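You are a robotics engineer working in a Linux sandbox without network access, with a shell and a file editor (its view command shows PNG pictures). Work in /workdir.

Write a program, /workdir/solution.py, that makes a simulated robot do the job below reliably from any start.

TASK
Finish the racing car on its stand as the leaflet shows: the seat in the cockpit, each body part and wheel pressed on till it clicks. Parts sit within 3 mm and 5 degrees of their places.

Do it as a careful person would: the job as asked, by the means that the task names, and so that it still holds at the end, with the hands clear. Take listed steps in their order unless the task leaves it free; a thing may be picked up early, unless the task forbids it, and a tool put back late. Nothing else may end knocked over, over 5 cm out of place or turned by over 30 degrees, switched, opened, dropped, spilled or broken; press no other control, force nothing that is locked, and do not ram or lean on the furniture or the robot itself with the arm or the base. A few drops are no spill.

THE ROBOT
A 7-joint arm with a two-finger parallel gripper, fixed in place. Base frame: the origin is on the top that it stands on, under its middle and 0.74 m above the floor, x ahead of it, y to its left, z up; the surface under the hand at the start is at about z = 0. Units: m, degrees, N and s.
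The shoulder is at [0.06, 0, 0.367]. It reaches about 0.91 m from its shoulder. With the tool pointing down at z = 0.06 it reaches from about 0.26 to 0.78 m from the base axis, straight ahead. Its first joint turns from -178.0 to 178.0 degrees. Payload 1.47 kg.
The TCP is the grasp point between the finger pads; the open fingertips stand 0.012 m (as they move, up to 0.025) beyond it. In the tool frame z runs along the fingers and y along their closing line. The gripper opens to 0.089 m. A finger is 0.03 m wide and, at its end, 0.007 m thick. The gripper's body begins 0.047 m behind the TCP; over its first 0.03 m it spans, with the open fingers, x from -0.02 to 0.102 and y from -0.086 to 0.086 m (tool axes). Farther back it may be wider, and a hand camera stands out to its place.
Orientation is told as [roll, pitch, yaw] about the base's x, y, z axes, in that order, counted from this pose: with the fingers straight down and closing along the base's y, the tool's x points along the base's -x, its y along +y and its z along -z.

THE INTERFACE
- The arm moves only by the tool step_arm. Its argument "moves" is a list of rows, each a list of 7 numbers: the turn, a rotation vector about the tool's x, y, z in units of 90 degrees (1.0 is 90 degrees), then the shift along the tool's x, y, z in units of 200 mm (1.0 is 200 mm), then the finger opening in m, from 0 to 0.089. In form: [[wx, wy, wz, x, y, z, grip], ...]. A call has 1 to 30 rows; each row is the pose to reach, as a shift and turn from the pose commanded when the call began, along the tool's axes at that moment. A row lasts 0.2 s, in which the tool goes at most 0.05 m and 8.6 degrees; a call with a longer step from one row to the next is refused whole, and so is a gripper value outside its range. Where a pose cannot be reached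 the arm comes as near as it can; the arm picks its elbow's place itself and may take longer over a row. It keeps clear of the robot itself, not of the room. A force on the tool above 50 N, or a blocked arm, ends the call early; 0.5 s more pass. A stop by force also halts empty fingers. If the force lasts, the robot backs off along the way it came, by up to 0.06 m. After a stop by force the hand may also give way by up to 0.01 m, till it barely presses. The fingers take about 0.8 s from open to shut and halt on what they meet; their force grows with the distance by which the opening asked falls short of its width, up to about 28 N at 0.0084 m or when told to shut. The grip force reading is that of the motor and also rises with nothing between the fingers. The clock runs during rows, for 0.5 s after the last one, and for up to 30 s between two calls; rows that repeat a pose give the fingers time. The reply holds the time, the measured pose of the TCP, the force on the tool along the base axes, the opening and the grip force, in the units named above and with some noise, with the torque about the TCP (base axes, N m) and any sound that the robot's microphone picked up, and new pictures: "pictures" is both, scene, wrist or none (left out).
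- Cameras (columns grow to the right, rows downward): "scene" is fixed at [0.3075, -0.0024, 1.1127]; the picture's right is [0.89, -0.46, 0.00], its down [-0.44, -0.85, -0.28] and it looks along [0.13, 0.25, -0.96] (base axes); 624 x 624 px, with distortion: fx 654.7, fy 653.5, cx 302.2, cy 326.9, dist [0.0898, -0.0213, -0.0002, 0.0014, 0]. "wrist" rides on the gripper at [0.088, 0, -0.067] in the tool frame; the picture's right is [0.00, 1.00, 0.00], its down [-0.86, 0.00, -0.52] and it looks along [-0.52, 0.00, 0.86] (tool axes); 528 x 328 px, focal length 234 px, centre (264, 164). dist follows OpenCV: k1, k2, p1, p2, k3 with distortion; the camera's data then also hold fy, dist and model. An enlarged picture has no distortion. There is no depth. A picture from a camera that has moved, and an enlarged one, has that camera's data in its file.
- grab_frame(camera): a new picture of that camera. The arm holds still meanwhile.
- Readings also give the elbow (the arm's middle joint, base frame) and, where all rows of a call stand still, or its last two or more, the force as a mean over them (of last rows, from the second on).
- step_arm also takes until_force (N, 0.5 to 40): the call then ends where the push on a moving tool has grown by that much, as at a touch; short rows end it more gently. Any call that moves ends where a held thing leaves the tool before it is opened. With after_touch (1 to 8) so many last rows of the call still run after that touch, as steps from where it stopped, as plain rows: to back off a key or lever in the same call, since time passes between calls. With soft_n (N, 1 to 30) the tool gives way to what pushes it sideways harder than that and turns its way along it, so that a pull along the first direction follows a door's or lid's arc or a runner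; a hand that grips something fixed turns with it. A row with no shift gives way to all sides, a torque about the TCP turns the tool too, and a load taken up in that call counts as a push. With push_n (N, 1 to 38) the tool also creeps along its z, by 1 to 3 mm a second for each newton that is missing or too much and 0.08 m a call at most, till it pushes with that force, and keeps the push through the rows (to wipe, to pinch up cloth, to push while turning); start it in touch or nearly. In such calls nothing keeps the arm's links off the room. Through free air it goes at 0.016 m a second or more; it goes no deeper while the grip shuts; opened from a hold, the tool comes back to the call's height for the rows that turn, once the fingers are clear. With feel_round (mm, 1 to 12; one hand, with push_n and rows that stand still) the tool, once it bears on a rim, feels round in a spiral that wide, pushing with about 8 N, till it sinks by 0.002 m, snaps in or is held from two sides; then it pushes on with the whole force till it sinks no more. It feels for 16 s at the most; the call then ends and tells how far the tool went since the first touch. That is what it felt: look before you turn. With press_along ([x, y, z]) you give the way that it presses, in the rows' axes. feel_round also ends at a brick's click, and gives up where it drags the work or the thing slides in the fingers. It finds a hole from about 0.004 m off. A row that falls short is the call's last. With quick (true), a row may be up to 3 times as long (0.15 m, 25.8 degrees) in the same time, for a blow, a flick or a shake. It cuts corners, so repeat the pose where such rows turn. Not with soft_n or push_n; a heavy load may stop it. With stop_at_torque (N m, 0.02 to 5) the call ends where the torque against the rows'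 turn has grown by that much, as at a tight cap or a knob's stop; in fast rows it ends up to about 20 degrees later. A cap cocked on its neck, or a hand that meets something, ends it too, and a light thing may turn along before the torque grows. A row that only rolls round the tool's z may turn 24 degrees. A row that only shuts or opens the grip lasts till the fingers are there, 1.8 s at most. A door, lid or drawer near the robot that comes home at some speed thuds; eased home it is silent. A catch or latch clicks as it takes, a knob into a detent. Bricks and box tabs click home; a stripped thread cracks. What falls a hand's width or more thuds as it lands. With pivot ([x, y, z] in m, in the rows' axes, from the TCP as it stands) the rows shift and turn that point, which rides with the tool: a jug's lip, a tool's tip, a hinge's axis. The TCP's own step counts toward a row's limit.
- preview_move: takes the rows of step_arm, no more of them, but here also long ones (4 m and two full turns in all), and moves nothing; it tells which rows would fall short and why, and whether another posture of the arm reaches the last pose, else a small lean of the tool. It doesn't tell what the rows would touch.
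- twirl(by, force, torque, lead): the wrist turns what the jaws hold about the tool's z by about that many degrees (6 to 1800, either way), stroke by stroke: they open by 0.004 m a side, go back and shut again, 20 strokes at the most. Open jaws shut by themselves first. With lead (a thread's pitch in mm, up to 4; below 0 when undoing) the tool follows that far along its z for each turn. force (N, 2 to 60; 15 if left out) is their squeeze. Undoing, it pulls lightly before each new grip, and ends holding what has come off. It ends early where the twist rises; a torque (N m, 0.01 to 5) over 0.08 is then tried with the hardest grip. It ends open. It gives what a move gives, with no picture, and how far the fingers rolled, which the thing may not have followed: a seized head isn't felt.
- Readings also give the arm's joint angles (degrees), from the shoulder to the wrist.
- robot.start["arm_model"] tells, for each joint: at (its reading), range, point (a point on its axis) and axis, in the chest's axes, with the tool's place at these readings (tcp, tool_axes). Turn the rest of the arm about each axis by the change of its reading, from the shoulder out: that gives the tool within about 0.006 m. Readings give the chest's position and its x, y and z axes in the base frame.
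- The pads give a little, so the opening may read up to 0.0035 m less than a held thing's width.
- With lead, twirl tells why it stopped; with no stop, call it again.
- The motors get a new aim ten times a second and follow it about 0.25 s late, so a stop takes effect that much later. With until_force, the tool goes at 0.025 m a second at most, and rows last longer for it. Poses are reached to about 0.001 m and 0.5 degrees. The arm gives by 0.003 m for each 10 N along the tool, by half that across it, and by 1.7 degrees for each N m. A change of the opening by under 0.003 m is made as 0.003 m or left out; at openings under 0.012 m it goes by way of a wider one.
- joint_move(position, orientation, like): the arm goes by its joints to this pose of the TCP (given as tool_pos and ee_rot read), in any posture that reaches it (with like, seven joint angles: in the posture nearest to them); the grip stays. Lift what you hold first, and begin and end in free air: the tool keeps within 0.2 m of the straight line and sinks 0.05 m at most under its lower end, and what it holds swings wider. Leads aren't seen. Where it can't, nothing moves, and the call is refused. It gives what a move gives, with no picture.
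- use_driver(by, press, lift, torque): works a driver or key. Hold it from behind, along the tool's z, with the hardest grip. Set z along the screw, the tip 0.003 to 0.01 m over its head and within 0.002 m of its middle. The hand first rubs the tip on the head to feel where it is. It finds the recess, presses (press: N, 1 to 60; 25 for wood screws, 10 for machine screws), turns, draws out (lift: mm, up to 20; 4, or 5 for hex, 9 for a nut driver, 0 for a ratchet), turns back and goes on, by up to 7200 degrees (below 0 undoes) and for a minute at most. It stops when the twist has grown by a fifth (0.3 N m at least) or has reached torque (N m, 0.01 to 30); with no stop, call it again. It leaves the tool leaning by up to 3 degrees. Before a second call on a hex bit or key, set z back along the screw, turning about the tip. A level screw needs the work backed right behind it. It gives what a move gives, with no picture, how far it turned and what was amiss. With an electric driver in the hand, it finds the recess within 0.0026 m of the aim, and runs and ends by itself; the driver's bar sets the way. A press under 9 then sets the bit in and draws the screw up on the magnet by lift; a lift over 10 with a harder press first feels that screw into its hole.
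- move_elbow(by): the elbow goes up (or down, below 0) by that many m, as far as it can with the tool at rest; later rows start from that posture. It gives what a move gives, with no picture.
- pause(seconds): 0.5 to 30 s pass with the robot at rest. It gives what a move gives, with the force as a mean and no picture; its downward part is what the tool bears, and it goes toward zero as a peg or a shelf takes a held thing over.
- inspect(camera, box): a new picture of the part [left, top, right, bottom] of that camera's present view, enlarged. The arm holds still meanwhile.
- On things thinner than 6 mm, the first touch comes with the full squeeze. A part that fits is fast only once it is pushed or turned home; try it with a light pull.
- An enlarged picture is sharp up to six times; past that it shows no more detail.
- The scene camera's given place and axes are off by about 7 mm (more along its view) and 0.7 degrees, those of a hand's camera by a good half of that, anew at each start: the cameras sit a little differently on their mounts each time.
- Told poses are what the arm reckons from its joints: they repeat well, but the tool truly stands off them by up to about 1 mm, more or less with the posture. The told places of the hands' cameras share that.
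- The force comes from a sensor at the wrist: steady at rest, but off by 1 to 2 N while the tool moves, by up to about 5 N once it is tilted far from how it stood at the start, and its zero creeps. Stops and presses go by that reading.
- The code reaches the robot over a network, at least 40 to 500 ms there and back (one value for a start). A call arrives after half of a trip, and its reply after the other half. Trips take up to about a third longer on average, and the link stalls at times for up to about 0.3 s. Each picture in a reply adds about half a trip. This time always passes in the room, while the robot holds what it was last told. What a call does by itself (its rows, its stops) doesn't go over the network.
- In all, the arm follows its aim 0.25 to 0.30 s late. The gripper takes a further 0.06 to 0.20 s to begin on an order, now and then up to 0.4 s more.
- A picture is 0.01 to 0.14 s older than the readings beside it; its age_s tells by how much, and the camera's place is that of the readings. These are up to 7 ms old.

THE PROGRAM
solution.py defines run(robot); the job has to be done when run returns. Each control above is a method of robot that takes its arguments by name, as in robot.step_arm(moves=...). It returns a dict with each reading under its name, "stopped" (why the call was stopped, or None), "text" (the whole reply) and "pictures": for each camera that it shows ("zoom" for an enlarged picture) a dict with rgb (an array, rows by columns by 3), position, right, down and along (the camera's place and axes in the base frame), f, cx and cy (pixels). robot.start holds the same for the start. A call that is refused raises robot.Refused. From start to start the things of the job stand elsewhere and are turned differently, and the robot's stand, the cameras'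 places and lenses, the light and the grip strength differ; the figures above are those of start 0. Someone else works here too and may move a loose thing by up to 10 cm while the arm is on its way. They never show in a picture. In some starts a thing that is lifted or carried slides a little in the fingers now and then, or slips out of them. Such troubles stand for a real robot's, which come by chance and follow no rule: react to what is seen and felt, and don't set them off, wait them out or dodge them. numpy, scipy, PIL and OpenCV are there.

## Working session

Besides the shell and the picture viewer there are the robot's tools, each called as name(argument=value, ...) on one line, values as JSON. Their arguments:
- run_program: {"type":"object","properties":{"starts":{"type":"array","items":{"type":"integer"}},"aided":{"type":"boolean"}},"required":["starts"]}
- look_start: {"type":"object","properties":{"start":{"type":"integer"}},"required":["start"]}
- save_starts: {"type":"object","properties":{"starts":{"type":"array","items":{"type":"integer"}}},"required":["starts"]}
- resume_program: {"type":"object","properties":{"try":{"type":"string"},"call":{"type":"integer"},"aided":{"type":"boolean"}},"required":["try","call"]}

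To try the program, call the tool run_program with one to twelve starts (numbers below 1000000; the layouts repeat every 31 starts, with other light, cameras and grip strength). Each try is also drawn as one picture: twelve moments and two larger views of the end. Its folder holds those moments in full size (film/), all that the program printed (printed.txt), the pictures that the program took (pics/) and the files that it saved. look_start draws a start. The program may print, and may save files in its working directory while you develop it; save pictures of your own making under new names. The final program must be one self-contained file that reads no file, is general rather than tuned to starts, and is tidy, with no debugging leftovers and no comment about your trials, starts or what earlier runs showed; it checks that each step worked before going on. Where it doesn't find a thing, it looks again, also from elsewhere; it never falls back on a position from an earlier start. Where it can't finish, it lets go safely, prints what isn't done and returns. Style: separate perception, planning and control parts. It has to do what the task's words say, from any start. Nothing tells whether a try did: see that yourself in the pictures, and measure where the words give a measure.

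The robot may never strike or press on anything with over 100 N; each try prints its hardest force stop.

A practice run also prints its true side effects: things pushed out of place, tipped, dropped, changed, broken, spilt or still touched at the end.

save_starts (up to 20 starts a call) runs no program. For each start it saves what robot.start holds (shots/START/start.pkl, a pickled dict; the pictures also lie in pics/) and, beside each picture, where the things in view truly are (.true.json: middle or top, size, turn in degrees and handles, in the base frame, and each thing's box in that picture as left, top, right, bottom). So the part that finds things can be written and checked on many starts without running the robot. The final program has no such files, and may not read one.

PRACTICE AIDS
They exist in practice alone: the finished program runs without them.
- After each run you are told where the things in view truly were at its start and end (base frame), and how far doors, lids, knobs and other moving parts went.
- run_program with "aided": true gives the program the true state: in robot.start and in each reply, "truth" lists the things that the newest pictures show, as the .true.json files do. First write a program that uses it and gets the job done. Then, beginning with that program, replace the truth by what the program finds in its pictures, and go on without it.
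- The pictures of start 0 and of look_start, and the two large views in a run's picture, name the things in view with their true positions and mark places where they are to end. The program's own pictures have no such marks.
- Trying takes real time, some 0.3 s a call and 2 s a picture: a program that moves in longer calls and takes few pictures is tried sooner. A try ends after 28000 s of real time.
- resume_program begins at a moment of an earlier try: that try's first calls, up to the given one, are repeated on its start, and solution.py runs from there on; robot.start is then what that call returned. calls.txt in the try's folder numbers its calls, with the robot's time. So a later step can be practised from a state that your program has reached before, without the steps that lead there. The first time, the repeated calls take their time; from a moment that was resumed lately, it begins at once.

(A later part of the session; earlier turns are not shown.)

```bash
cd /workdir; cat src/30_edges.py src/40_search.py
```

```text
# ======================================================================
# Perception: colours, outlines and fitting a shape to pictures
# ======================================================================

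TINTS = {
    "wood": (0.00, 0.00, 0.00),
    "white": (0.15, -0.12, 0.19),
    "teal": (-0.25, -0.85, 0.20),
    "yellow": (-0.25, 0.15, -0.80),
    "red": (-1.10, 0.74, 0.00),
    "dark": (-1.00, -0.10, 0.19),
    "brown": (-0.86, 0.05, 0.08),
    "steel": (-0.12, -0.08, 0.14),
    "gold": (-0.70, 0.25, -0.45),
}
TINT_SPREAD = np.array([0.45, 0.10, 0.10])
# Upright teal faces mirror the wood and keep only so small a part of their tint.
TEAL_GAIN = 3.0
STUFFS = list(TINTS)
TINT_TABLE = np.array([TINTS[stuff] for stuff in STUFFS])


def tints_of(rgb):
    """Brightness, redness and blueness on a log scale, counted from those of the table's wood."""
    red, green, blue = np.moveaxis(np.log(cv2.GaussianBlur(rgb, (0, 0), 0.7) + 15.0), -1, 0)
    colours = np.stack([green, red - green, blue - green], -1)
    wooden = (red - blue > 0.31) & (red - blue < 0.8) & (green > 4.6)
    wood = np.median(colours[wooden], 0) if wooden.mean() > 0.03 else (5.2, 0.15, -0.28)
    return (colours - wood).astype(np.float32)


def told_pose(picture):
    left, _, right = np.linalg.svd(np.column_stack([picture["right"], picture["down"], picture["along"]]))
    return pose(left @ right, picture["position"])


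class View:
    """A picture from the hand's camera, with the fingers that stand before it.

    The camera is told to sit at a pose on the tool; the mount is its true pose in that told pose."""

    def __init__(self, picture, on_tool, mount, opening):
        self.rgb = picture["rgb"].astype(np.float32)
        self.f, self.centre = picture["f"], np.array([picture["cx"], picture["cy"]])
        self.size = np.array(self.rgb.shape[1::-1])
        self.told = told_pose(picture)
        self.camera, self.tool = self.told @ mount, self.told @ inverse(on_tool)
        self.fingers = fingers(self.tool, opening)
        self.tints = tints_of(self.rgb)

    def pixels(self, seen):
        """Where points in the camera's axes fall in the picture."""
        return seen[..., :2] / np.maximum(seen[..., 2:], 1e-3) * self.f + self.centre

    def project(self, points):
        return self.pixels(carry(inverse(self.camera), points))

    def grain(self, point):
        """The width of a pixel at a point."""
        return max(carry(inverse(self.camera), point)[2], 0.02) / self.f

    def rays(self, pixels):
        """Directions through pixels, in the camera's axes, with a depth of one."""
        return np.c_[(pixels - self.centre) / self.f, np.ones(len(pixels))]

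    def onto_level(self, pixels, height):
        rays = self.rays(pixels) @ self.camera[:3, :3].T
        runs = (height - self.camera[2, 3]) / np.minimum(rays[:, 2:], -1e-3)
        return self.camera[:3, 3] + rays * runs

    def overlooks(self, point):
        """Whether a point is seen from well above, rather than across the things before it."""
        return unit(self.camera[:3, 3] - point)[2] > 0.55

    def holds(self, pixels, margin=0):
        return ((pixels > margin) & (pixels < self.size - margin)).all(-1)

    def sample(self, layer, pixels):
        grid = (pixels - 0.5).astype(np.float32)
        return cv2.remap(layer, grid[..., 0], grid[..., 1], cv2.INTER_LINEAR, borderMode=cv2.BORDER_REPLICATE)


def first_hits(rays, bodies):
    """Depth, stuff and body number of what each camera ray meets first; bodies are (solids, pose in the camera)."""
    depth, stuff, owner = np.full(len(rays), np.inf), np.zeros(len(rays), int), np.full(len(rays), -1)
    units = rays / np.linalg.norm(rays, axis=1, keepdims=True)
    for number, (solids, seen) in enumerate(bodies):
        eye, local = inverse(seen)[:3, 3], rays @ seen[:3, :3]
        middles = carry(seen, [solid.middle for solid in solids])
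        misses = (middles ** 2).sum(1)[:, None] - (middles @ units.T).clip(0) ** 2
        for solid, miss in zip(solids, misses):
            near = np.flatnonzero(miss < solid.radius ** 2)
            if len(near):
                runs = solid.hit(eye, local[near])
                first = runs < depth[near]
                chosen = near[first]
                depth[chosen], stuff[chosen], owner[chosen] = runs[first], STUFFS.index(solid.stuff), number
    return depth, stuff, owner


class Outline:
    """Points on the visible borders between a shape's stuffs and what lies beside them."""

    def __init__(self, view, solids, seen, others, spacing):
        points, normals, stuffs = [np.zeros((0, 3))], [np.zeros((0, 2))], []
        for solid in solids:
            ahead = carry(seen, solid.points)
            if solid.plain or ahead[:, 2].min() < 0.01:
                continue
            flat = view.pixels(ahead)
            ring = cv2.convexHull(flat.astype(np.float32), returnPoints=False).ravel()
            follow = np.roll(ring, -1)
            sides = flat[follow] - flat[ring]
            lengths = np.linalg.norm(sides, axis=1) + 1e-9
            ends = np.cumsum(lengths)
            stops = np.arange(spacing / 2, ends[-1], spacing)
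            side = np.searchsorted(ends, stops)
            share = 1 - (ends[side] - stops) / lengths[side]
            first, second = solid.points[ring[side]], solid.points[follow[side]]
            points.append(first + share[:, None] * (second - first))
            normals.append(sides[side, ::-1] * [1, -1] / lengths[side, None])
            stuffs += [STUFFS.index(solid.stuff)] * len(side)
        self.points, self.normals = np.concatenate(points), np.concatenate(normals)
        self.inner = self.outer = np.array(stuffs, int)
        self.pixels = view.pixels(carry(seen, self.points))
        self.keep(view.holds(self.pixels, 3))
        rays = view.rays(np.r_[self.pixels - self.normals, self.pixels + 2 * self.normals])
        depth, stuff, owner = (part.reshape(2, -1) for part in first_hits(rays, [(solids, seen)] + others))
        own_depth = carry(seen, self.points)[:, 2]
        self.outer = stuff[1]
        self.keep((owner[0] == 0) & (stuff[0] == self.inner) & (stuff[1] != self.inner)
                  & (depth[1] > own_depth - 3 * MM - 4 * own_depth / view.f))

    def keep(self, chosen):
        for name in ("points", "normals", "pixels", "inner", "outer"):
            setattr(self, name, getattr(self, name)[chosen])

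    def match(self, view, reach):
        """Looks across the outline for the change of stuff; sets each point's offset (px) and strength."""
        self.offsets = self.strengths = np.zeros(len(self.points))
        if not len(self.points):
            return self
        reach = int(math.ceil(reach))
        span = int(np.clip(reach // 3, 3, 8))
        steps = np.arange(-reach - span, reach + span) + 0.5
        lines = self.pixels[:, None] + self.normals[:, None] * steps[:, None]
        along = self.normals[:, None, ::-1] * [1, -1]
        tints, rgb = (sum(view.sample(layer, lines + k * along) for k in (-1.2, 0, 1.2)) / 3
                      for layer in (view.tints, view.rgb))
        change = TINT_TABLE[self.inner] - TINT_TABLE[self.outer]
        weights = change / TINT_SPREAD ** 2
        weights /= (weights * change).sum(1, keepdims=True)
        weights[self.inner == STUFFS.index("teal")] *= TEAL_GAIN
        inside = ((tints - TINT_TABLE[self.outer][:, None]) * weights[:, None]).sum(2).clip(-0.3, 1.2)
        sums = np.c_[np.zeros(len(inside)), np.cumsum(inside, 1)]
        at = np.arange(span, span + 2 * reach + 1)
        falls = sum((2 * sums[:, at] - sums[:, at - k] - sums[:, at + k]) / k for k in (2, span)) / 2
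        best = (falls * (1 - 0.4 * np.linspace(-1, 1, len(at)) ** 2)).argmax(1)
        rows = np.arange(len(best))
        window = rgb[rows[:, None], at[best][:, None] + np.arange(-3, 3)]
        slopes = (np.diff(window, axis=1) * (window[:, -1:] - window[:, :1])).sum(2).clip(1e-6) ** 2
        self.offsets = best - reach + slopes @ np.arange(-2, 3) / slopes.sum(1)
        self.strengths = (falls[rows, best] / 0.6).clip(0, 1) * view.holds(lines[rows, at[best]], 3)
        return self


def adjust(solids, views, place, others, spreads, reaches):
    """Finds the numbers for which place(numbers, view) lays the shape on its edges in every view.

    The spreads tell how far each number may be from zero, the reaches how far (m) each round looks for
    edges. Also returns the share of the outline that lies on an edge, and how uncertain each number is."""
    numbers, probes = np.zeros(len(spreads)), np.eye(len(spreads)) * 1e-6
    prior = np.diag(1 / np.square(spreads))
    for reach in reaches:
        slopes, misses, weights, slack = [], [], [], []
        for view in views:
            seen = place(numbers, view)
            grain = max(seen[2, 3], 0.02) / view.f
            spacing = np.clip(max(1.5 * MM, reach / 2) / grain, 2.5, 14)
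            outline = Outline(view, solids, seen, others(numbers, view), spacing).match(view, max(2.5, reach / grain))
            moved = np.array([view.pixels(carry(place(numbers + probe, view), outline.points)) for probe in probes])
            slopes.append(((moved - outline.pixels) * outline.normals).sum(2).T * grain / 1e-6)
            misses.append(outline.offsets * grain)
            weights.append(outline.strengths ** 2)
            slack.append(np.full(len(outline.points), max(0.3 * MM, 0.5 * grain, reach / 5)))
        slopes, misses, weights, slack = map(np.concatenate, (slopes, misses, weights, slack))
        step = np.zeros(len(spreads))
        for softness in (4, 3, 2, 1, 1, 1):
            trust = weights / (1 + ((misses - slopes @ step) / (softness * slack)) ** 2) / (2 * slack) ** 2
            firmness = slopes.T @ (slopes * trust[:, None]) + prior
            step = np.linalg.solve(firmness, slopes.T @ (trust * misses) - prior @ numbers)
        numbers = numbers + step
    on_edge = (weights > 0.12) & (np.abs(misses - slopes @ step) < 2 * slack)
    return numbers, on_edge.sum() / max(len(on_edge), 15), np.sqrt(np.diag(np.linalg.inv(firmness)))


def fit(body, views, others, spreads, reaches, frame=np.eye(4)):
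    """Moves a body onto its edges. The six spreads hold for shifts and turns along the frame's axes."""
    hinge = pose(frame[:3, :3], body.middle)

    def placed(numbers):
        return hinge @ nudge(numbers) @ inverse(hinge) @ body.pose

    near = {view: [(other.solids, inverse(view.camera) @ other.pose) for other in [view.fingers, *others]]
            for view in views}
    numbers, support, _ = adjust(body.solids, views, lambda numbers, view: inverse(view.camera) @ placed(numbers),
                                 lambda _, view: near[view], spreads, reaches)
    return body.at(placed(numbers)), support


# ======================================================================
# Perception: finding things by their colours
# ======================================================================

# Rows: the stuff expected. Columns: the stuff seen (wood, white, teal, yellow, red, dark).
AGREEMENT = np.array([[0.0, -0.4, -0.7, -0.7, -0.7, -0.4],
                      [-0.5, 1.0, -1.0, -1.0, -1.0, 0.0],
                      [-1.0, -0.2, 1.0, -1.0, -1.0, 0.1],
                      [-0.6, -1.0, -1.0, 1.0, -1.0, -0.3],
                      [-0.3, -1.0, -1.0, -1.0, 1.0, 0.1],
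                      [-0.7, 0.0, -0.7, -0.5, -0.5, 1.0],
                      [0.0, 0.0, -1.0, -1.0, -0.5, 0.3],
                      [0.0, 0.3, -1.0, -1.0, -1.0, 0.3],
                      [0.3, 0.0, -1.0, 1.0, 0.6, 0.4]], np.float32)
UNPAINTED = 255


def ramp(values, low, high):
    return ((values - low) / (high - low)).clip(0, 1)


def colour_shares(view):
    """For each pixel, how much it looks like wood, white, teal, yellow, red and dark stuff; blue is none of them."""
    brightness, redness, blueness = np.moveaxis(view.tints, -1, 0)
    greyness = blueness - redness
    wooden = ((np.abs(greyness - 0.05) < 0.17) & (brightness > -0.3)).astype(np.float32)
    window = (int(0.08 * view.f / max(view.camera[2, 3], 0.1)) + 1,) * 2
    glare = cv2.blur(greyness * wooden, window) / (cv2.blur(wooden, window) + 0.05)
    teal, red = ramp(-redness, 0.25, 0.45), ramp(redness, 0.3, 0.5)
    yellow = ramp(-blueness, 0.25, 0.45) * (1 - red) * (1 - teal)
    plain = 1 - teal - red - yellow
    grey, dim = ramp(greyness - glare.clip(0), 0.08, 0.19), ramp(-brightness, 0.2, 0.55)
    white, dark = plain * grey * (1 - dim), plain * np.maximum(grey * dim, ramp(-brightness, 0.8, 1.2))
    return np.dstack([plain - white - dark, white, teal, yellow, red, dark]) * ramp(-blueness, -0.55, -0.42)[..., None]


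def silhouettes(view, body):
    """Outline in the picture and stuff of each of a body's solids, the farthest first."""
    into_view = inverse(view.camera)
    ahead = [(carry(into_view, points), solid) for points, solid in zip(body.points, body.solids)]
    ahead.sort(key=lambda piece: -np.linalg.norm(piece[0].mean(0)))
    return [(cv2.convexHull(view.pixels(points * [1, 1, 0] + points.clip(0.02) * EZ).astype(np.float32))[:, 0],
             STUFFS.index(solid.stuff)) for points, solid in ahead if points[:, 2].max() > 0.03]


def paint(canvas, shapes):
    for outline, stuff in shapes:
        cv2.fillConvexPoly(canvas, ((outline - 0.5) * 8).round().astype(np.int32), stuff, shift=3)
    return canvas


def grown(mask, pixels):
    side = 2 * max(1, round(pixels)) + 1
    return cv2.dilate(mask.astype(np.uint8), cv2.getStructuringElement(cv2.MORPH_ELLIPSE, (side, side))) > 0


class Evidence:
    """What a view shows beside the fingers and the bodies that are already accounted for."""

    def __init__(self, view, known):
        self.view, self.shares = view, colour_shares(view)
        self.open = np.ones(view.size[::-1], bool)
        for body in [view.fingers, *known]:
            self.open &= self.unexplained(body)

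    def area_of(self, body, stuff=None):
        """The pixels that a body, or its pieces of one stuff, may cover."""
        shapes = [(ring, 1) for ring, kind in silhouettes(self.view, body) if stuff in (None, STUFFS[kind])]
        return grown(paint(np.zeros(self.open.shape, np.uint8), shapes), min(1 + 1.5 * MM / self.view.grain(body.middle), 6))

    def showing(self, stuff):
        return self.shares[..., STUFFS.index(stuff)] > 0.6

    def unexplained(self, body):
        """The pixels beside a body, and those before it with a bright colour that it doesn't have there."""
        strange = [self.showing(stuff) & ~self.area_of(body, stuff) for stuff in ("white", "teal", "yellow")
                   if not all(solid.plain for solid in body.solids)]
        return np.any([~self.area_of(body), *strange], axis=0)

    def patches(self, stuffs, height, least, most):
        """Middle and width (m) of each patch of these stuffs whose area (square mm) lies in the range."""
        mask = (self.shares[..., [STUFFS.index(stuff) for stuff in stuffs]].sum(2) > 0.6) & self.open
        _, _, boxes, middles = cv2.connectedComponentsWithStats(mask.astype(np.uint8))
        found = []
        for box, spot in zip(boxes[1:], self.view.onto_level(middles[1:] + 0.5, height)):
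            grain = self.view.grain(spot)
            if least < box[4] * (grain / MM) ** 2 < most:
                found.append((spot, max(box[2:4]) * grain))
        return found

    def colour_round(self, body, stuff):
        """The area (square mm) that shows a stuff within a body's outline, and that close beside it."""
        grain, within = self.view.grain(body.middle), self.area_of(body)
        beside = (cv2.distanceTransform((~within).astype(np.uint8), cv2.DIST_L2, 3) < 0.012 / grain) & ~within
        return [(self.showing(stuff) & area).sum() * (grain / MM) ** 2 for area in (within, beside)]

    def judge(self, bodies, slack):
        """Slides each body by up to the slack (m) to where the colours agree with it best.

        Gives for each the area (square mm) that speaks for it, that area's share of what should show, and the body."""
        view, grain = self.view, self.view.grain(bodies[0].middle)
        cell = max(1, int(1.3 * MM / grain))
        free, rim = round(slack / grain / cell), 2 + round(3 * MM / grain / cell)
        drawn = [silhouettes(view, body) for body in bodies]
        if not all(drawn):
            return []
        spread = np.concatenate([outline for shapes in drawn for outline, _ in shapes]).clip(-view.size, 2 * view.size)
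        corner = np.floor(spread.min(0)).astype(int) - rim * cell
        size = (np.ptp(spread, axis=0) / cell).astype(int) + 2 * rim + 2
        crop = np.c_[np.eye(2), free * cell - corner]
        layers = np.dstack([self.shares, np.ones(self.open.shape, np.float32)]) * self.open[..., None]
        layers = cv2.warpAffine(layers, crop, tuple((size + 2 * free) * cell), flags=cv2.INTER_NEAREST)
        layers = layers.reshape(-1, cell, size[0] + 2 * free, cell, 7).mean((1, 3))
        speaks = np.moveaxis(layers[..., :6] @ AGREEMENT.T, -1, 0).copy()
        verdicts = []
        for body, shapes in zip(bodies, drawn):
            stuffs = paint(np.full(size[::-1], UNPAINTED, np.uint8), [((ring - corner) / cell, k) for ring, k in shapes])
            inside = stuffs != UNPAINTED
            stuffs[grown(inside, rim) & ~grown(inside, 1)] = 0
            scores = sum(cv2.matchTemplate(speaks[k], (stuffs == k).astype(np.float32), cv2.TM_CCORR)
                         for k in {0} | {k for _, k in shapes})
            _, score, _, (column, row) = cv2.minMaxLoc(scores)
            shown = layers[row:row + size[1], column:column + size[0], 6][inside].sum()
            pixel = view.project(body.middle)[None] + (np.array([column, row]) - free) * cell
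            slid = shift(view.onto_level(pixel, body.middle[2])[0] - body.middle) @ body.pose
            verdicts.append((score * (grain * cell / MM) ** 2, score / max(shown, 0.35 * inside.sum(), 1), body.at(slid)))
        return sorted(verdicts, key=lambda verdict: -verdict[0])


def leeway(body):
    """How far a part on the table may be from a first guess: three shifts and three turns."""
    if not lies_flat(body):
        return 15 * MM, 15 * MM, 15 * MM, 0.3, 0.3, 0.3
    if not is_upright(body):
        return 15 * MM, 15 * MM, 1 * MM, 0.06, 0.06, 0.3
    return 15 * MM, 15 * MM, (1.2 if is_wheel(body) else 0.4) * MM, 0.004, 0.004, 0.3


def turned_about(body, spot, anchor, step):
    """The body at every so many degrees, with its anchor point over the spot."""
    return [body.at(shift(*spot[:2], 0) @ turn(EZ, angle) @ shift(*-anchor[:2], 0) @ body.pose)
            for angle in range(0, 360, step)]


def find_chassis(view):
    """The bare chassis, found from the teal cockpit in its dark frame, or None."""
    known = [ROBOT_STAND]
    evidence, bare = Evidence(view, known), Body("chassis", CHASSIS)
    cockpit = np.array([0, -16.7, 50]) * MM
    guesses = [verdict for spot, _ in evidence.patches(["teal"], cockpit[2], 600, 3500) if within_reach(spot, 0.85)
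               for verdict in evidence.judge(turned_about(bare, spot, cockpit, 6), 12 * MM)[:1]]
    for area, share, body in sorted(guesses, key=lambda verdict: -verdict[0])[:3]:
        if area > 3000 and share > 0.3:
            body, support = fit(body, [view], known, (0.02, 0.02, 3 * MM, 0.01, 0.01, 0.1), (0.010, 0.006, 0.003))
            if support > 0.5:
                return body
    return None


def within_reach(spot, radius):
    return np.hypot(spot[0], spot[1]) < radius


def find_leaflet(views, car):
    """The leaflet that stands behind the car: paper above its foot, wood before and beside it."""
    foot, rise, steps = np.linspace(-0.2, 0.2, 21), np.linspace(0.01, 0.06, 8), (2 * MM, 7 * MM)
    paper = [(x, 0.532 * z, z) for x in foot for z in (*steps, 0.02)]
    paper += [(side * (0.21 - step), 0.532 * z, z) for side in (-1, 1) for step in steps for z in rise]
    wood = [(x, -y, 0) for x in foot for y in (*steps, 0.02)]
    wood += [(side * (0.21 + step), 0.532 * z, z) for side in (-1, 1) for step in steps for z in rise]
    signs = np.r_[np.ones(len(paper)), -np.ones(len(wood))]
    layers = []
    for view in views:
        evidence = Evidence(view, [car, ROBOT_STAND])
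        layer = (evidence.shares[..., 1] - evidence.shares[..., 0]) * evidence.open
        layers.append(np.pad(layer[1:-1, 1:-1], 1))
    best = car.pose @ shift(0, 0.19, 0)
    for across, along, step, angles in ((0.3, 0.11, 0.006, np.arange(-14, 15, 2)), (0.01, 0.01, MM, np.arange(-2, 2.1, 0.4))):
        offsets = np.array(list(itertools.product(np.arange(-across, across, step), np.arange(-along, along, step), [0.0])))
        found = []
        for angle in angles:
            points = carry(best, carry(turn(EZ, angle), paper + wood) + offsets[:, None])
            scores = sum(view.sample(layer, view.project(points)) @ signs for view, layer in zip(views, layers))
            found.append((scores.max(), best @ shift(offsets[scores.argmax()]) @ turn(EZ, angle)))
        score, best = max(found, key=lambda entry: entry[0])
    return Body("leaflet", LEAFLET, best) if score > 0.3 * len(signs) else None


def facing_right(wheel, view):
    """The wheel, turned about if the view shows that its gold hub is on the other side."""
    eye = carry(inverse(wheel.pose), view.camera[:3, 3])
    hub = wheel.solids[-1].points * [np.sign(eye[0]), 1, 1]
    pixels = view.project(carry(wheel.pose, [hub * [1, k, k] for k in np.linspace(0.3, 0.9, 7)]))
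    if abs(eye[0] - hub[0, 0]) < 0.25 * np.linalg.norm(eye) or not view.holds(pixels).all():
        return wheel
    _, redness, blueness = np.moveaxis(view.sample(view.tints, pixels), -1, 0)
    golden = (redness - blueness > 0.2).mean() > 0.25
    return wheel if golden == (eye[0] > 0) else wheel.at(wheel.pose @ turn(EZ, 180))


def could_lie(body, flat, known):
    """Whether a part on the table is clear of the other things, or one that isn't is propped on them."""
    gap = body.gap(known, 0.01)
    return body.low[2] > -4 * MM and (gap > -3 * MM if flat else -8 * MM < gap < 6 * MM)


def landed(body, view, known):
    """The body brought down along the line of sight till it meets one of the other things; None if it meets none."""
    rise = (view.camera[:3, 3] - body.middle) / (view.camera[2, 3] - body.middle[2])
    sinking = (body.at(shift((height - body.low[2]) * rise) @ body.pose) for height in np.arange(0.09, 0.005, -0.003))
    return next((lower for lower in sinking if lower.gap(known, 0) < 0), None)


def distinct(bodies, count):
    """The first so many bodies, leaving out those that are turned much like one before."""
    chosen = []
    for body in bodies:
        if len(chosen) < count and not any(other.name == body.name and apart(other.pose, body.pose)[1] < 40 for other in chosen):
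            chosen.append(body)
    return chosen


def recognise(views, spot, width, candidates, known):
    """Which of the candidates lies at a patch of the first view, fitted to them all, or None; and its outline's support."""
    view, verdicts = views[0], []
    evidence = Evidence(view, known)
    for body in candidates:
        reach = max(width, np.linalg.norm((body.high - body.low)[:2])) / 2
        over = view.onto_level(view.project(spot)[None], body.middle[2])[0]
        verdicts += evidence.judge(turned_about(body, over, body.middle, 15), min(reach, 0.06))
    guesses = [body for _, share, body in sorted(verdicts, key=lambda verdict: -verdict[0]) if share > 0.15]
    finalists = (distinct(filter(lies_flat, guesses), 8)
                 + distinct((body for body in guesses if body.low[2] < 0.02 and not lies_flat(body)), 6)
                 + [landed(body, view, known) for body in distinct((body for body in guesses if body.low[2] > 0.02), 12)])
    verdicts = []
    for guess in filter(None, finalists):
        flat = lies_flat(guess)
        reaches = (0.007, 0.004, 0.002, 0.001) if flat else (0.010, 0.007, 0.005, 0.003, 0.002, 0.001)
        body, support = fit(guess, views, known, leeway(guess), reaches)
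        weight = (1 + support + 0.1 * flat) / view.grain(body.middle) ** 2
        verdicts += [(area * weight, body, support) for area, share, _ in evidence.judge([body], 0)
                     if share > 0.4 and support > 0.4 and could_lie(body, flat, known)]
    if not verdicts:
        return None, 0.0
    _, best, support = max(verdicts, key=lambda verdict: verdict[0])
    return facing_right(best, view) if is_wheel(best) else best, support
```

```bash
cd /workdir; cat src/45_lookout.py src/50_routes.py
```

```text
# ======================================================================
# Perception: the hand's camera and what is known of the bench
# ======================================================================

ANY_STUFF = ["white", "teal", "yellow", "red", "dark"]
# How far things may be from where they are thought to be: three shifts (m) and three turns (rad).
CAR_LEEWAY = [0.6 * MM] * 3 + [0.002] * 3
JUST_GRIPPED = (2 * MM, 1.5 * MM, 0.15 * MM, 0.004, 0.003, 0.04)
ASKEW = (4 * MM, 2 * MM, 4 * MM, 0.1, 0.15, 0.1)
SLID = (3 * MM, 0.3 * MM, 3 * MM, 0.01, 0.1, 0.01)


class Lookout:
    """Takes the pictures, and keeps track of the car, the leaflet and the loose parts."""

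    def __init__(self, robot, arm):
        self.robot, self.arm = robot, arm
        self.camera, self.mount = inverse(arm.tool) @ told_pose(robot.start["pictures"]["wrist"]), np.eye(4)
        self.first = self.view_in(robot.start, "wrist")
        self.car = self.leaflet = None
        self.loose, self.cradles = [], []
        self.to_do = list(STEPS)
        self.may_be_tipped = set()

    def view_in(self, reply, picture):
        return View(reply["pictures"][picture], self.camera, self.mount, self.arm.opening)

    def look(self):
        return self.view_in(self.robot.grab_frame(camera="wrist"), "wrist")

    def close_up(self, points, border):
        """An enlarged view that takes in the points with a border (m) round them."""
        seen = carry(inverse(self.arm.tool @ self.camera @ self.mount), points)
        pixels, size = self.first.pixels(seen).clip(0, self.first.size), self.first.size
        wanted = np.ptp(pixels, axis=0) + 2 * border * self.first.f / max(seen[:, 2].mean(), 0.05)
        half = size / 2 * np.clip((wanted / size).max(), 1 / 6, 1)
        middle = ((pixels.min(0) + pixels.max(0)) / 2).clip(half, size - half)
        box = np.r_[middle - half, middle + half].round().astype(int).tolist()
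        return self.view_in(self.robot.inspect(camera="wrist", box=box), "zoom")

    def view_of(self, body):
        return self.close_up(np.concatenate(body.points), 0.025)

    def around(self, but=None):
        return [body for body in [ROBOT_STAND, self.leaflet] + self.loose if body is not None and body is not but]

    def obstacles(self, but=None):
        """Everything beside the car that the hand has to keep off."""
        return self.around(but) + self.cradles

    def known(self, but=None):
        """Everything that a view is expected to show."""
        return [self.car] + self.around(but)

    def calibrate(self, views):
        """Finds the camera's true place on the hand and the car's on the table, from views of the bare chassis."""
        level = shift(*self.car.pose[:2, 3], 0) @ turn(EZ, heading(self.car.pose))
        numbers, support, _ = adjust(
            CHASSIS, views, lambda numbers, view: inverse(view.told @ nudge(numbers[:6])) @ level @ nudge(numbers[6:]),
            lambda numbers, view: [(view.fingers.solids, inverse(view.told @ nudge(numbers[:6])) @ view.tool)],
            [0.005, 0.005, 0.008, 0.007, 0.007, 0.007, 0.01, 0.01, 0.3 * MM, 0.001, 0.001, 0.02],
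            (0.016, 0.012, 0.008, 0.005, 0.003, 0.0015, 0.001))
        if support > 0.55:
            self.mount, self.car = nudge(numbers[:6]), self.car.at(level @ nudge(numbers[6:]))
            for view in views:
                view.camera = view.told @ self.mount
        return support > 0.55

    # ---- the loose parts

    def place_of(self, part):
        """The first free place on the car that takes a part like this."""
        return next(where for where in self.to_do if where.part == part.name)

    def missing(self):
        names = [where.part for where in self.to_do]
        for body in self.loose:
            names.remove(body.name)
        return names

    def take_stock(self, view, near=None, but=None):
        """Forgets the parts that are gone from their spots, and looks closely at anything new while some are missing."""
        for body in list(self.loose):
            if body is not but and view.overlooks(body.middle) and self.is_gone(body, view):
                self.loose.remove(body)
        near = self.car.middle if near is None else near
        patches = Evidence(view, self.known()).patches(ANY_STUFF, 0.015, 150, 12000)
        for spot, width in sorted(patches, key=lambda patch: math.dist(patch[0], near)):
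            if self.missing() and view.overlooks(spot) and self.may_hold_part(spot) and width < 0.25:
                self.examine(spot, width)

    def is_gone(self, body, view):
        """Whether a part's spot is in sight, and shows nothing like it or shows it better a little way off."""
        pixels = view.project(np.concatenate(body.points))
        if not view.holds(pixels).all():
            return False
        evidence = Evidence(view, self.known(but=body))
        if evidence.open[pixels[:, 1].astype(int), pixels[:, 0].astype(int)].mean() < 0.6:
            return False
        area, share, _ = evidence.judge([body], 2 * MM)[0]
        best, _, slid = evidence.judge([body], 0.03)[0]
        return share < 0.1 or (best > 1.3 * area + 60 and slid.off(body) > 6 * MM)

    def may_hold_part(self, spot):
        across, along, _ = carry(inverse(self.car.pose), spot)
        return abs(across) < 0.5 and -0.5 < along < 0.36 and within_reach(spot, 0.92)

    def lying(self, names):
        """The ways in which these parts may be lying."""
        return [body for name in sorted(set(names))
                for body in (resting(name) + propped(name) if name in self.may_be_tipped else resting(name)[:1])]

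    def examine(self, spot, width):
        """Takes a close-up of a patch and notes the parts that it is made of."""
        half = max(width / 2, 0.03)
        close = self.close_up(spot + half * np.array([EX, -EX, EY, -EY]), 0.02)
        for _ in range(3):
            left = [(patch, size) for patch, size in Evidence(close, self.known()).patches(ANY_STUFF, 0.015, 120, 12000)
                    if math.dist(patch, spot) < half]
            if not left or not self.missing():
                return
            body, _ = recognise([close], *max(left, key=lambda patch: patch[1]), self.lying(self.missing()), self.known())
            if body is None:
                return
            body.seen_in = [close]
            self.loose.append(body)

    def note_cradles(self):
        """Marks the cradles that the wheels stand in."""
        self.cradles = [Body("cradle", CRADLE, shift(*body.middle[:2], 0) @ turn(EZ, heading(body.pose)))
                        for body in self.loose if is_wheel(body)]

    def refine(self, part):
        """The loose part as a close-up from near by shows it, or None where it isn't there.

        One view doesn't tell how high a propped part lies, so for that the earlier ones count too."""
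        view, known = self.view_of(part), self.known(but=part)
        views = [view] if lies_flat(part) else [view] + part.seen_in
        body, support = fit(part, views, known, leeway(part), (0.005, 0.003, 0.0015, 0.001))
        if support < (0.65 if lies_flat(part) else 0.8):
            other, its_support = recognise(views, part.middle, 0.0, self.lying([part.name]), known)
            body, support = (other, its_support) if its_support > support + 0.1 else (body, support)
        share = max([share for _, share, _ in Evidence(view, known).judge([body], 0)], default=0.0)
        self.loose.remove(part)
        if support < 0.4 or support + share / 2 < 0.62:
            return None
        body = facing_right(body, view) if is_wheel(body) else body
        body.seen_in = [view] + part.seen_in[-2:]
        self.loose.append(body)
        return body

    # ---- parts in the hand and on the car

    def fit_load(self, view, load, spreads, reach):
        """A part in the fingers fitted to a view, in the tool's axes, with the share of its outline that shows."""
        body, support = fit(load.at(view.tool @ load.pose), [view], self.known(), spreads,
                            (reach, reach / 2, 0.0015, 0.001), view.tool)
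        return in_hand(body, view.tool), support

    def load_taken(self, load):
        """A part as it has settled between the fingers that just shut on it; None if that doesn't show."""
        view = self.view_of(load.at(self.arm.tool @ load.pose))
        fits = (self.fit_load(view, load, *leave) for leave in ((JUST_GRIPPED, 3 * MM), (ASKEW, 6 * MM)))
        return next((body for body, support in fits if support > 0.5), None)

    def load_in(self, view, load):
        """A carried part as a view shows it, whether it has slid in the fingers or not; None if it doesn't show."""
        seen, support = self.fit_load(view, load, JUST_GRIPPED, 2 * MM)
        if support > 0.6 and agree(seen.pose, load.pose, 0.6 * MM, 1.0):
            return load
        slides = itertools.product(np.arange(-12, 13, 6) * MM, (-6 * MM, 0, 6 * MM), range(-24, 25, 12))
        guesses = [load.at(shift(x, 0, z) @ turn(EY, angle) @ load.pose) for x, z, angle in slides]
        fits = [(seen, support)] + [self.fit_load(view, guess, SLID, 4 * MM) for guess in guesses]
        seen, support = max(fits, key=lambda found: found[1] - np.dot(apart(found[0].pose, load.pose), (8, 0.008)))
        return seen if support > 0.45 else None

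    def car_seen_in(self, view, part):
        """The car as it appears from where the arm stands now, with a part before it."""
        car, support = fit(self.car, [view], [part] + self.around(), CAR_LEEWAY, (0.002, 0.001, 0.001))
        return car if support > 0.4 else self.car

    def part_on_car(self, where):
        """The part as it is seen at its place, and whether it sits as it should; None where it isn't seen there."""
        expected = Body(where.part, SHAPES[where.part], self.car.pose @ where.pose)
        view = self.view_of(expected)
        car = self.car_seen_in(view, expected)
        expected = expected.at(car.pose @ where.pose)
        spreads = [2 * MM, 0.7 * MM, 0.7 * MM] if is_wheel(expected) else [0.7 * MM, 0.7 * MM, 2 * MM]
        body, support = fit(expected, [view], [car] + self.around(), spreads + [0.03] * 3,
                            (0.005, 0.003, 0.0015, 0.001), car.pose)
        body = spun_towards(body, EZ) if is_wheel(body) else body
        if where.part == "seat":
            within, beside = Evidence(view, []).colour_round(expected, "yellow")
            return (expected, True) if within > 250 and beside < 70 else (None, False)
        return (body, agree(expected.pose, body.pose, 3 * MM, 5)) if support > 0.45 else (None, False)

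    def note_mounted(self, where):
        added = [Solid(solid.stuff, carry(where.pose, solid.points) / MM, solid.plain) for solid in SHAPES[where.part]]
        self.car = Body("car", self.car.solids + added, self.car.pose)
        self.to_do = [other for other in self.to_do if other is not where]


# ======================================================================
# Planning: tool poses and the ways between them
# ======================================================================

POINTING_DOWN = pose(np.diag([-1.0, 1.0, -1.0]))
SHOULDER = np.array([0.06, 0.0, 0.367])
# How far the wrist may be from the shoulder, and how near to the upright through it.
WRIST_REACH, WRIST_NEAR = 0.642, 0.175
JOINT_MARGINS = np.array([3, 3, 3, 2, 3, 3, 12])
TRAVEL_HEIGHT, LOOKOUT_HEIGHT = 0.16, 0.42
OVER_PARTS, WHEEL_LIFT = 0.06, (AXLE_HEIGHT - 21) * MM


def tool_pose(position, angles):
    roll, pitch, yaw = angles
    return shift(position) @ turn(EZ, yaw) @ turn(EY, pitch) @ turn(EX, roll) @ POINTING_DOWN


def tool_angles(tool):
    axes = tool @ POINTING_DOWN
    return np.degrees([math.atan2(axes[2, 1], axes[2, 2]), -math.asin(axes[2, 0]), math.atan2(axes[1, 0], axes[0, 0])])


def bearing(point):
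    return math.degrees(math.atan2(point[1] - SHOULDER[1], point[0] - SHOULDER[0]))


def from_polar(azimuth, radius, height, twist, lean_side=0.0, lean_in=0.0):
    """A tool pose as the arm sees it. The last joint runs from end to end as the twist goes from 0 to 360."""
    lean = pose(rotation(np.radians([lean_side, lean_in, 0.0])))
    return (shift(*SHOULDER[:2], 0) @ turn(EZ, azimuth) @ shift(radius, 0, height) @ lean @ turn(EZ, -twist)
            @ POINTING_DOWN)


def to_polar(tool):
    azimuth = bearing(tool[:3, 3])
    axes = turn(EZ, -azimuth) @ tool @ POINTING_DOWN
    hinge, degrees = hinge_between(EZ, axes[:3, 2])
    lean = hinge * math.radians(degrees)
    twist = -heading(rotation(-lean) @ axes[:3, :3]) % 360
    return np.array([azimuth, math.dist(tool[:2, 3], SHOULDER[:2]), tool[2, 3], twist, *np.degrees(lean[:2])])


class Joints:
    """The arm's chain of joints, from the model that the robot gives."""

    def __init__(self, start):
        model = start["arm_model"]
        chest = pose(np.transpose(start["chest axes"]), start["chest position"])
        self.readings, self.limits = np.array(model["at"]), np.array(model["range"])
        self.points, self.axes = carry(chest, model["point"]), np.array(model["axis"]) @ chest[:3, :3].T
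        self.tool = chest @ pose(np.transpose(model["tool_axes"]), model["tcp"])

    def chain(self, angles):
        """The tool's pose, and a point on each joint's axis with that axis."""
        link, points, axes = np.eye(4), [], []
        for point, axis, change in zip(self.points, self.axes, np.radians(angles - self.readings)):
            points.append(carry(link, point))
            axes.append(link[:3, :3] @ axis)
            spin = rotation(axis * change)
            link = link @ pose(spin, point - spin @ point)
        return link @ self.tool, np.array(points), np.array(axes)

    def solve(self, tool):
        """Joint angles for a tool pose, with the elbow up and well inside every range; None if there are none."""
        azimuth, radius, _, twist, _, _ = to_polar(tool)
        angles = np.array([azimuth, 110 * radius - 40, 0, 205 - 190 * radius, 0, 35, twist - 180])
        for attempt in range(25):
            reached, points, axes = self.chain(angles)
            miss = np.r_[tool[:3, 3] - reached[:3, 3], 0.3 * rotation_vector(tool @ inverse(reached))]
            if np.linalg.norm(miss) < 0.5 * MM and attempt > 3:
                inside = (angles > self.limits[:, 0] + JOINT_MARGINS) & (angles < self.limits[:, 1] - JOINT_MARGINS)
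                reach = points[4] - SHOULDER
                return angles if inside.all() and math.hypot(*reach) < WRIST_REACH and math.hypot(*reach[:2]) > WRIST_NEAR else None
            rates = np.r_[np.cross(axes, reached[:3, 3] - points).T, 0.3 * axes.T]
            undo = rates.T @ np.linalg.inv(rates @ rates.T + 1e-4 * np.eye(6))
            settle = -np.radians(angles) * [0, 0, 0.5, 0, 0.1, 0, 0] * (attempt < 12)
            change = undo @ (miss - rates @ settle) + settle
            angles = angles + np.degrees(change) * min(1.0, 0.4 / np.abs(change).max())
        return None


def line(start, goal, stride=0.045, sweep=8.0):
    """Poses along the straight way, without the first."""
    distance, angle = apart(start, goal)
    count = max(1, math.ceil(distance / stride), math.ceil(angle / sweep))
    step = inverse(start) @ goal
    six = np.r_[step[:3, 3], rotation_vector(step)]
    return [start @ nudge(six * k / count) for k in range(1, count + 1)]


def arc(start, goal, stride):
    """Poses along the way round the robot between two polar poses, without the first."""
    fine = [from_polar(*spot) for spot in np.linspace(start, goal, 13)]
    steps = np.array([apart(a, b) for a, b in zip(fine, fine[1:])])
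    count = math.ceil(12 * (steps.max(0) / [stride, 7.8]).max())
    return [from_polar(*spot) for spot in np.linspace(start, goal, count + 1)[1:]]


def room(poses, opening, load, obstacles, enough):
    """The least gap that the hand and its load (a body in the tool's axes) keep along the poses."""
    for tool in poses:
        enough = hand(tool, opening).gap(obstacles, enough)
        if load is not None:
            enough = load.at(tool @ load.pose).gap(obstacles, enough)
        if enough < 0:
            break
    return enough


def high_enough(lows):
    """Whether the hand's solids at these heights stay off the table: the fingertips by a hair, the rest by more."""
    return (lows.min(0) > 0.5 * MM) & (np.delete(lows, FINGER_ENDS, axis=0).min(0) > 6 * MM)


def over_table(tool, opening):
    return high_enough(hand(tool, opening).lows[:, 2])


def carrying_height(load, tools):
    """The least height for the TCP on the way with a load.

    Parts pass over whatever may lie loose on the table. Wheels come last, when the table is bare, and go at the
    height of their axles, for the farther one falls the faster it rolls off."""
    hang = max(tool[2, 3] - load.at(tool @ load.pose).low[2] for tool in tools)
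    return hang + (WHEEL_LIFT if is_wheel(load) else OVER_PARTS)


def route(start, goal, opening, load, obstacles):
    """Poses from one polar pose up, round the robot and down to another, as low as leaves room; None if none does."""
    def raised(spot, height, nearest=0.0, farthest=1.0, aside=0):
        return np.r_[spot[0] + aside, np.clip(spot[1], nearest, farthest), max(spot[2], height), spot[3:]]

    heights, stride = [TRAVEL_HEIGHT, 0.22, 0.28, 0.36], 0.044
    if load is not None:
        lowest = carrying_height(load, [from_polar(*start), from_polar(*goal)])
        heights = [*np.arange(lowest, TRAVEL_HEIGHT, 0.02), *np.maximum(heights, lowest)]
        stride = 0.012 if is_wheel(load) else 0.02
    near = np.abs(start - goal)[[0, 3]].max() < 25
    for margin, aside, height in itertools.product((0.012, 0.004), (0, -12, 12), heights):
        first, last = (raised(spot, min(height, max(TRAVEL_HEIGHT, heights[0]))) for spot in (start, goal))
        ways = [[first, last]] if near else []
        ways += [[first, *(raised(spot, height, 0.3, farthest, aside) for spot in (start, goal)), last]
                 for farthest in (0.66, 0.5, 0.42, 0.34) if height < 0.3 or farthest < 0.45]
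        for way in ways:
            middle = [tool for a, b in zip(way, way[1:]) for tool in arc(a, b, stride)]
            if room([from_polar(*first)] + middle, opening, load, obstacles, margin) >= margin:
                return arc(start, first, stride) + middle + arc(last, goal, stride)
    return None
```

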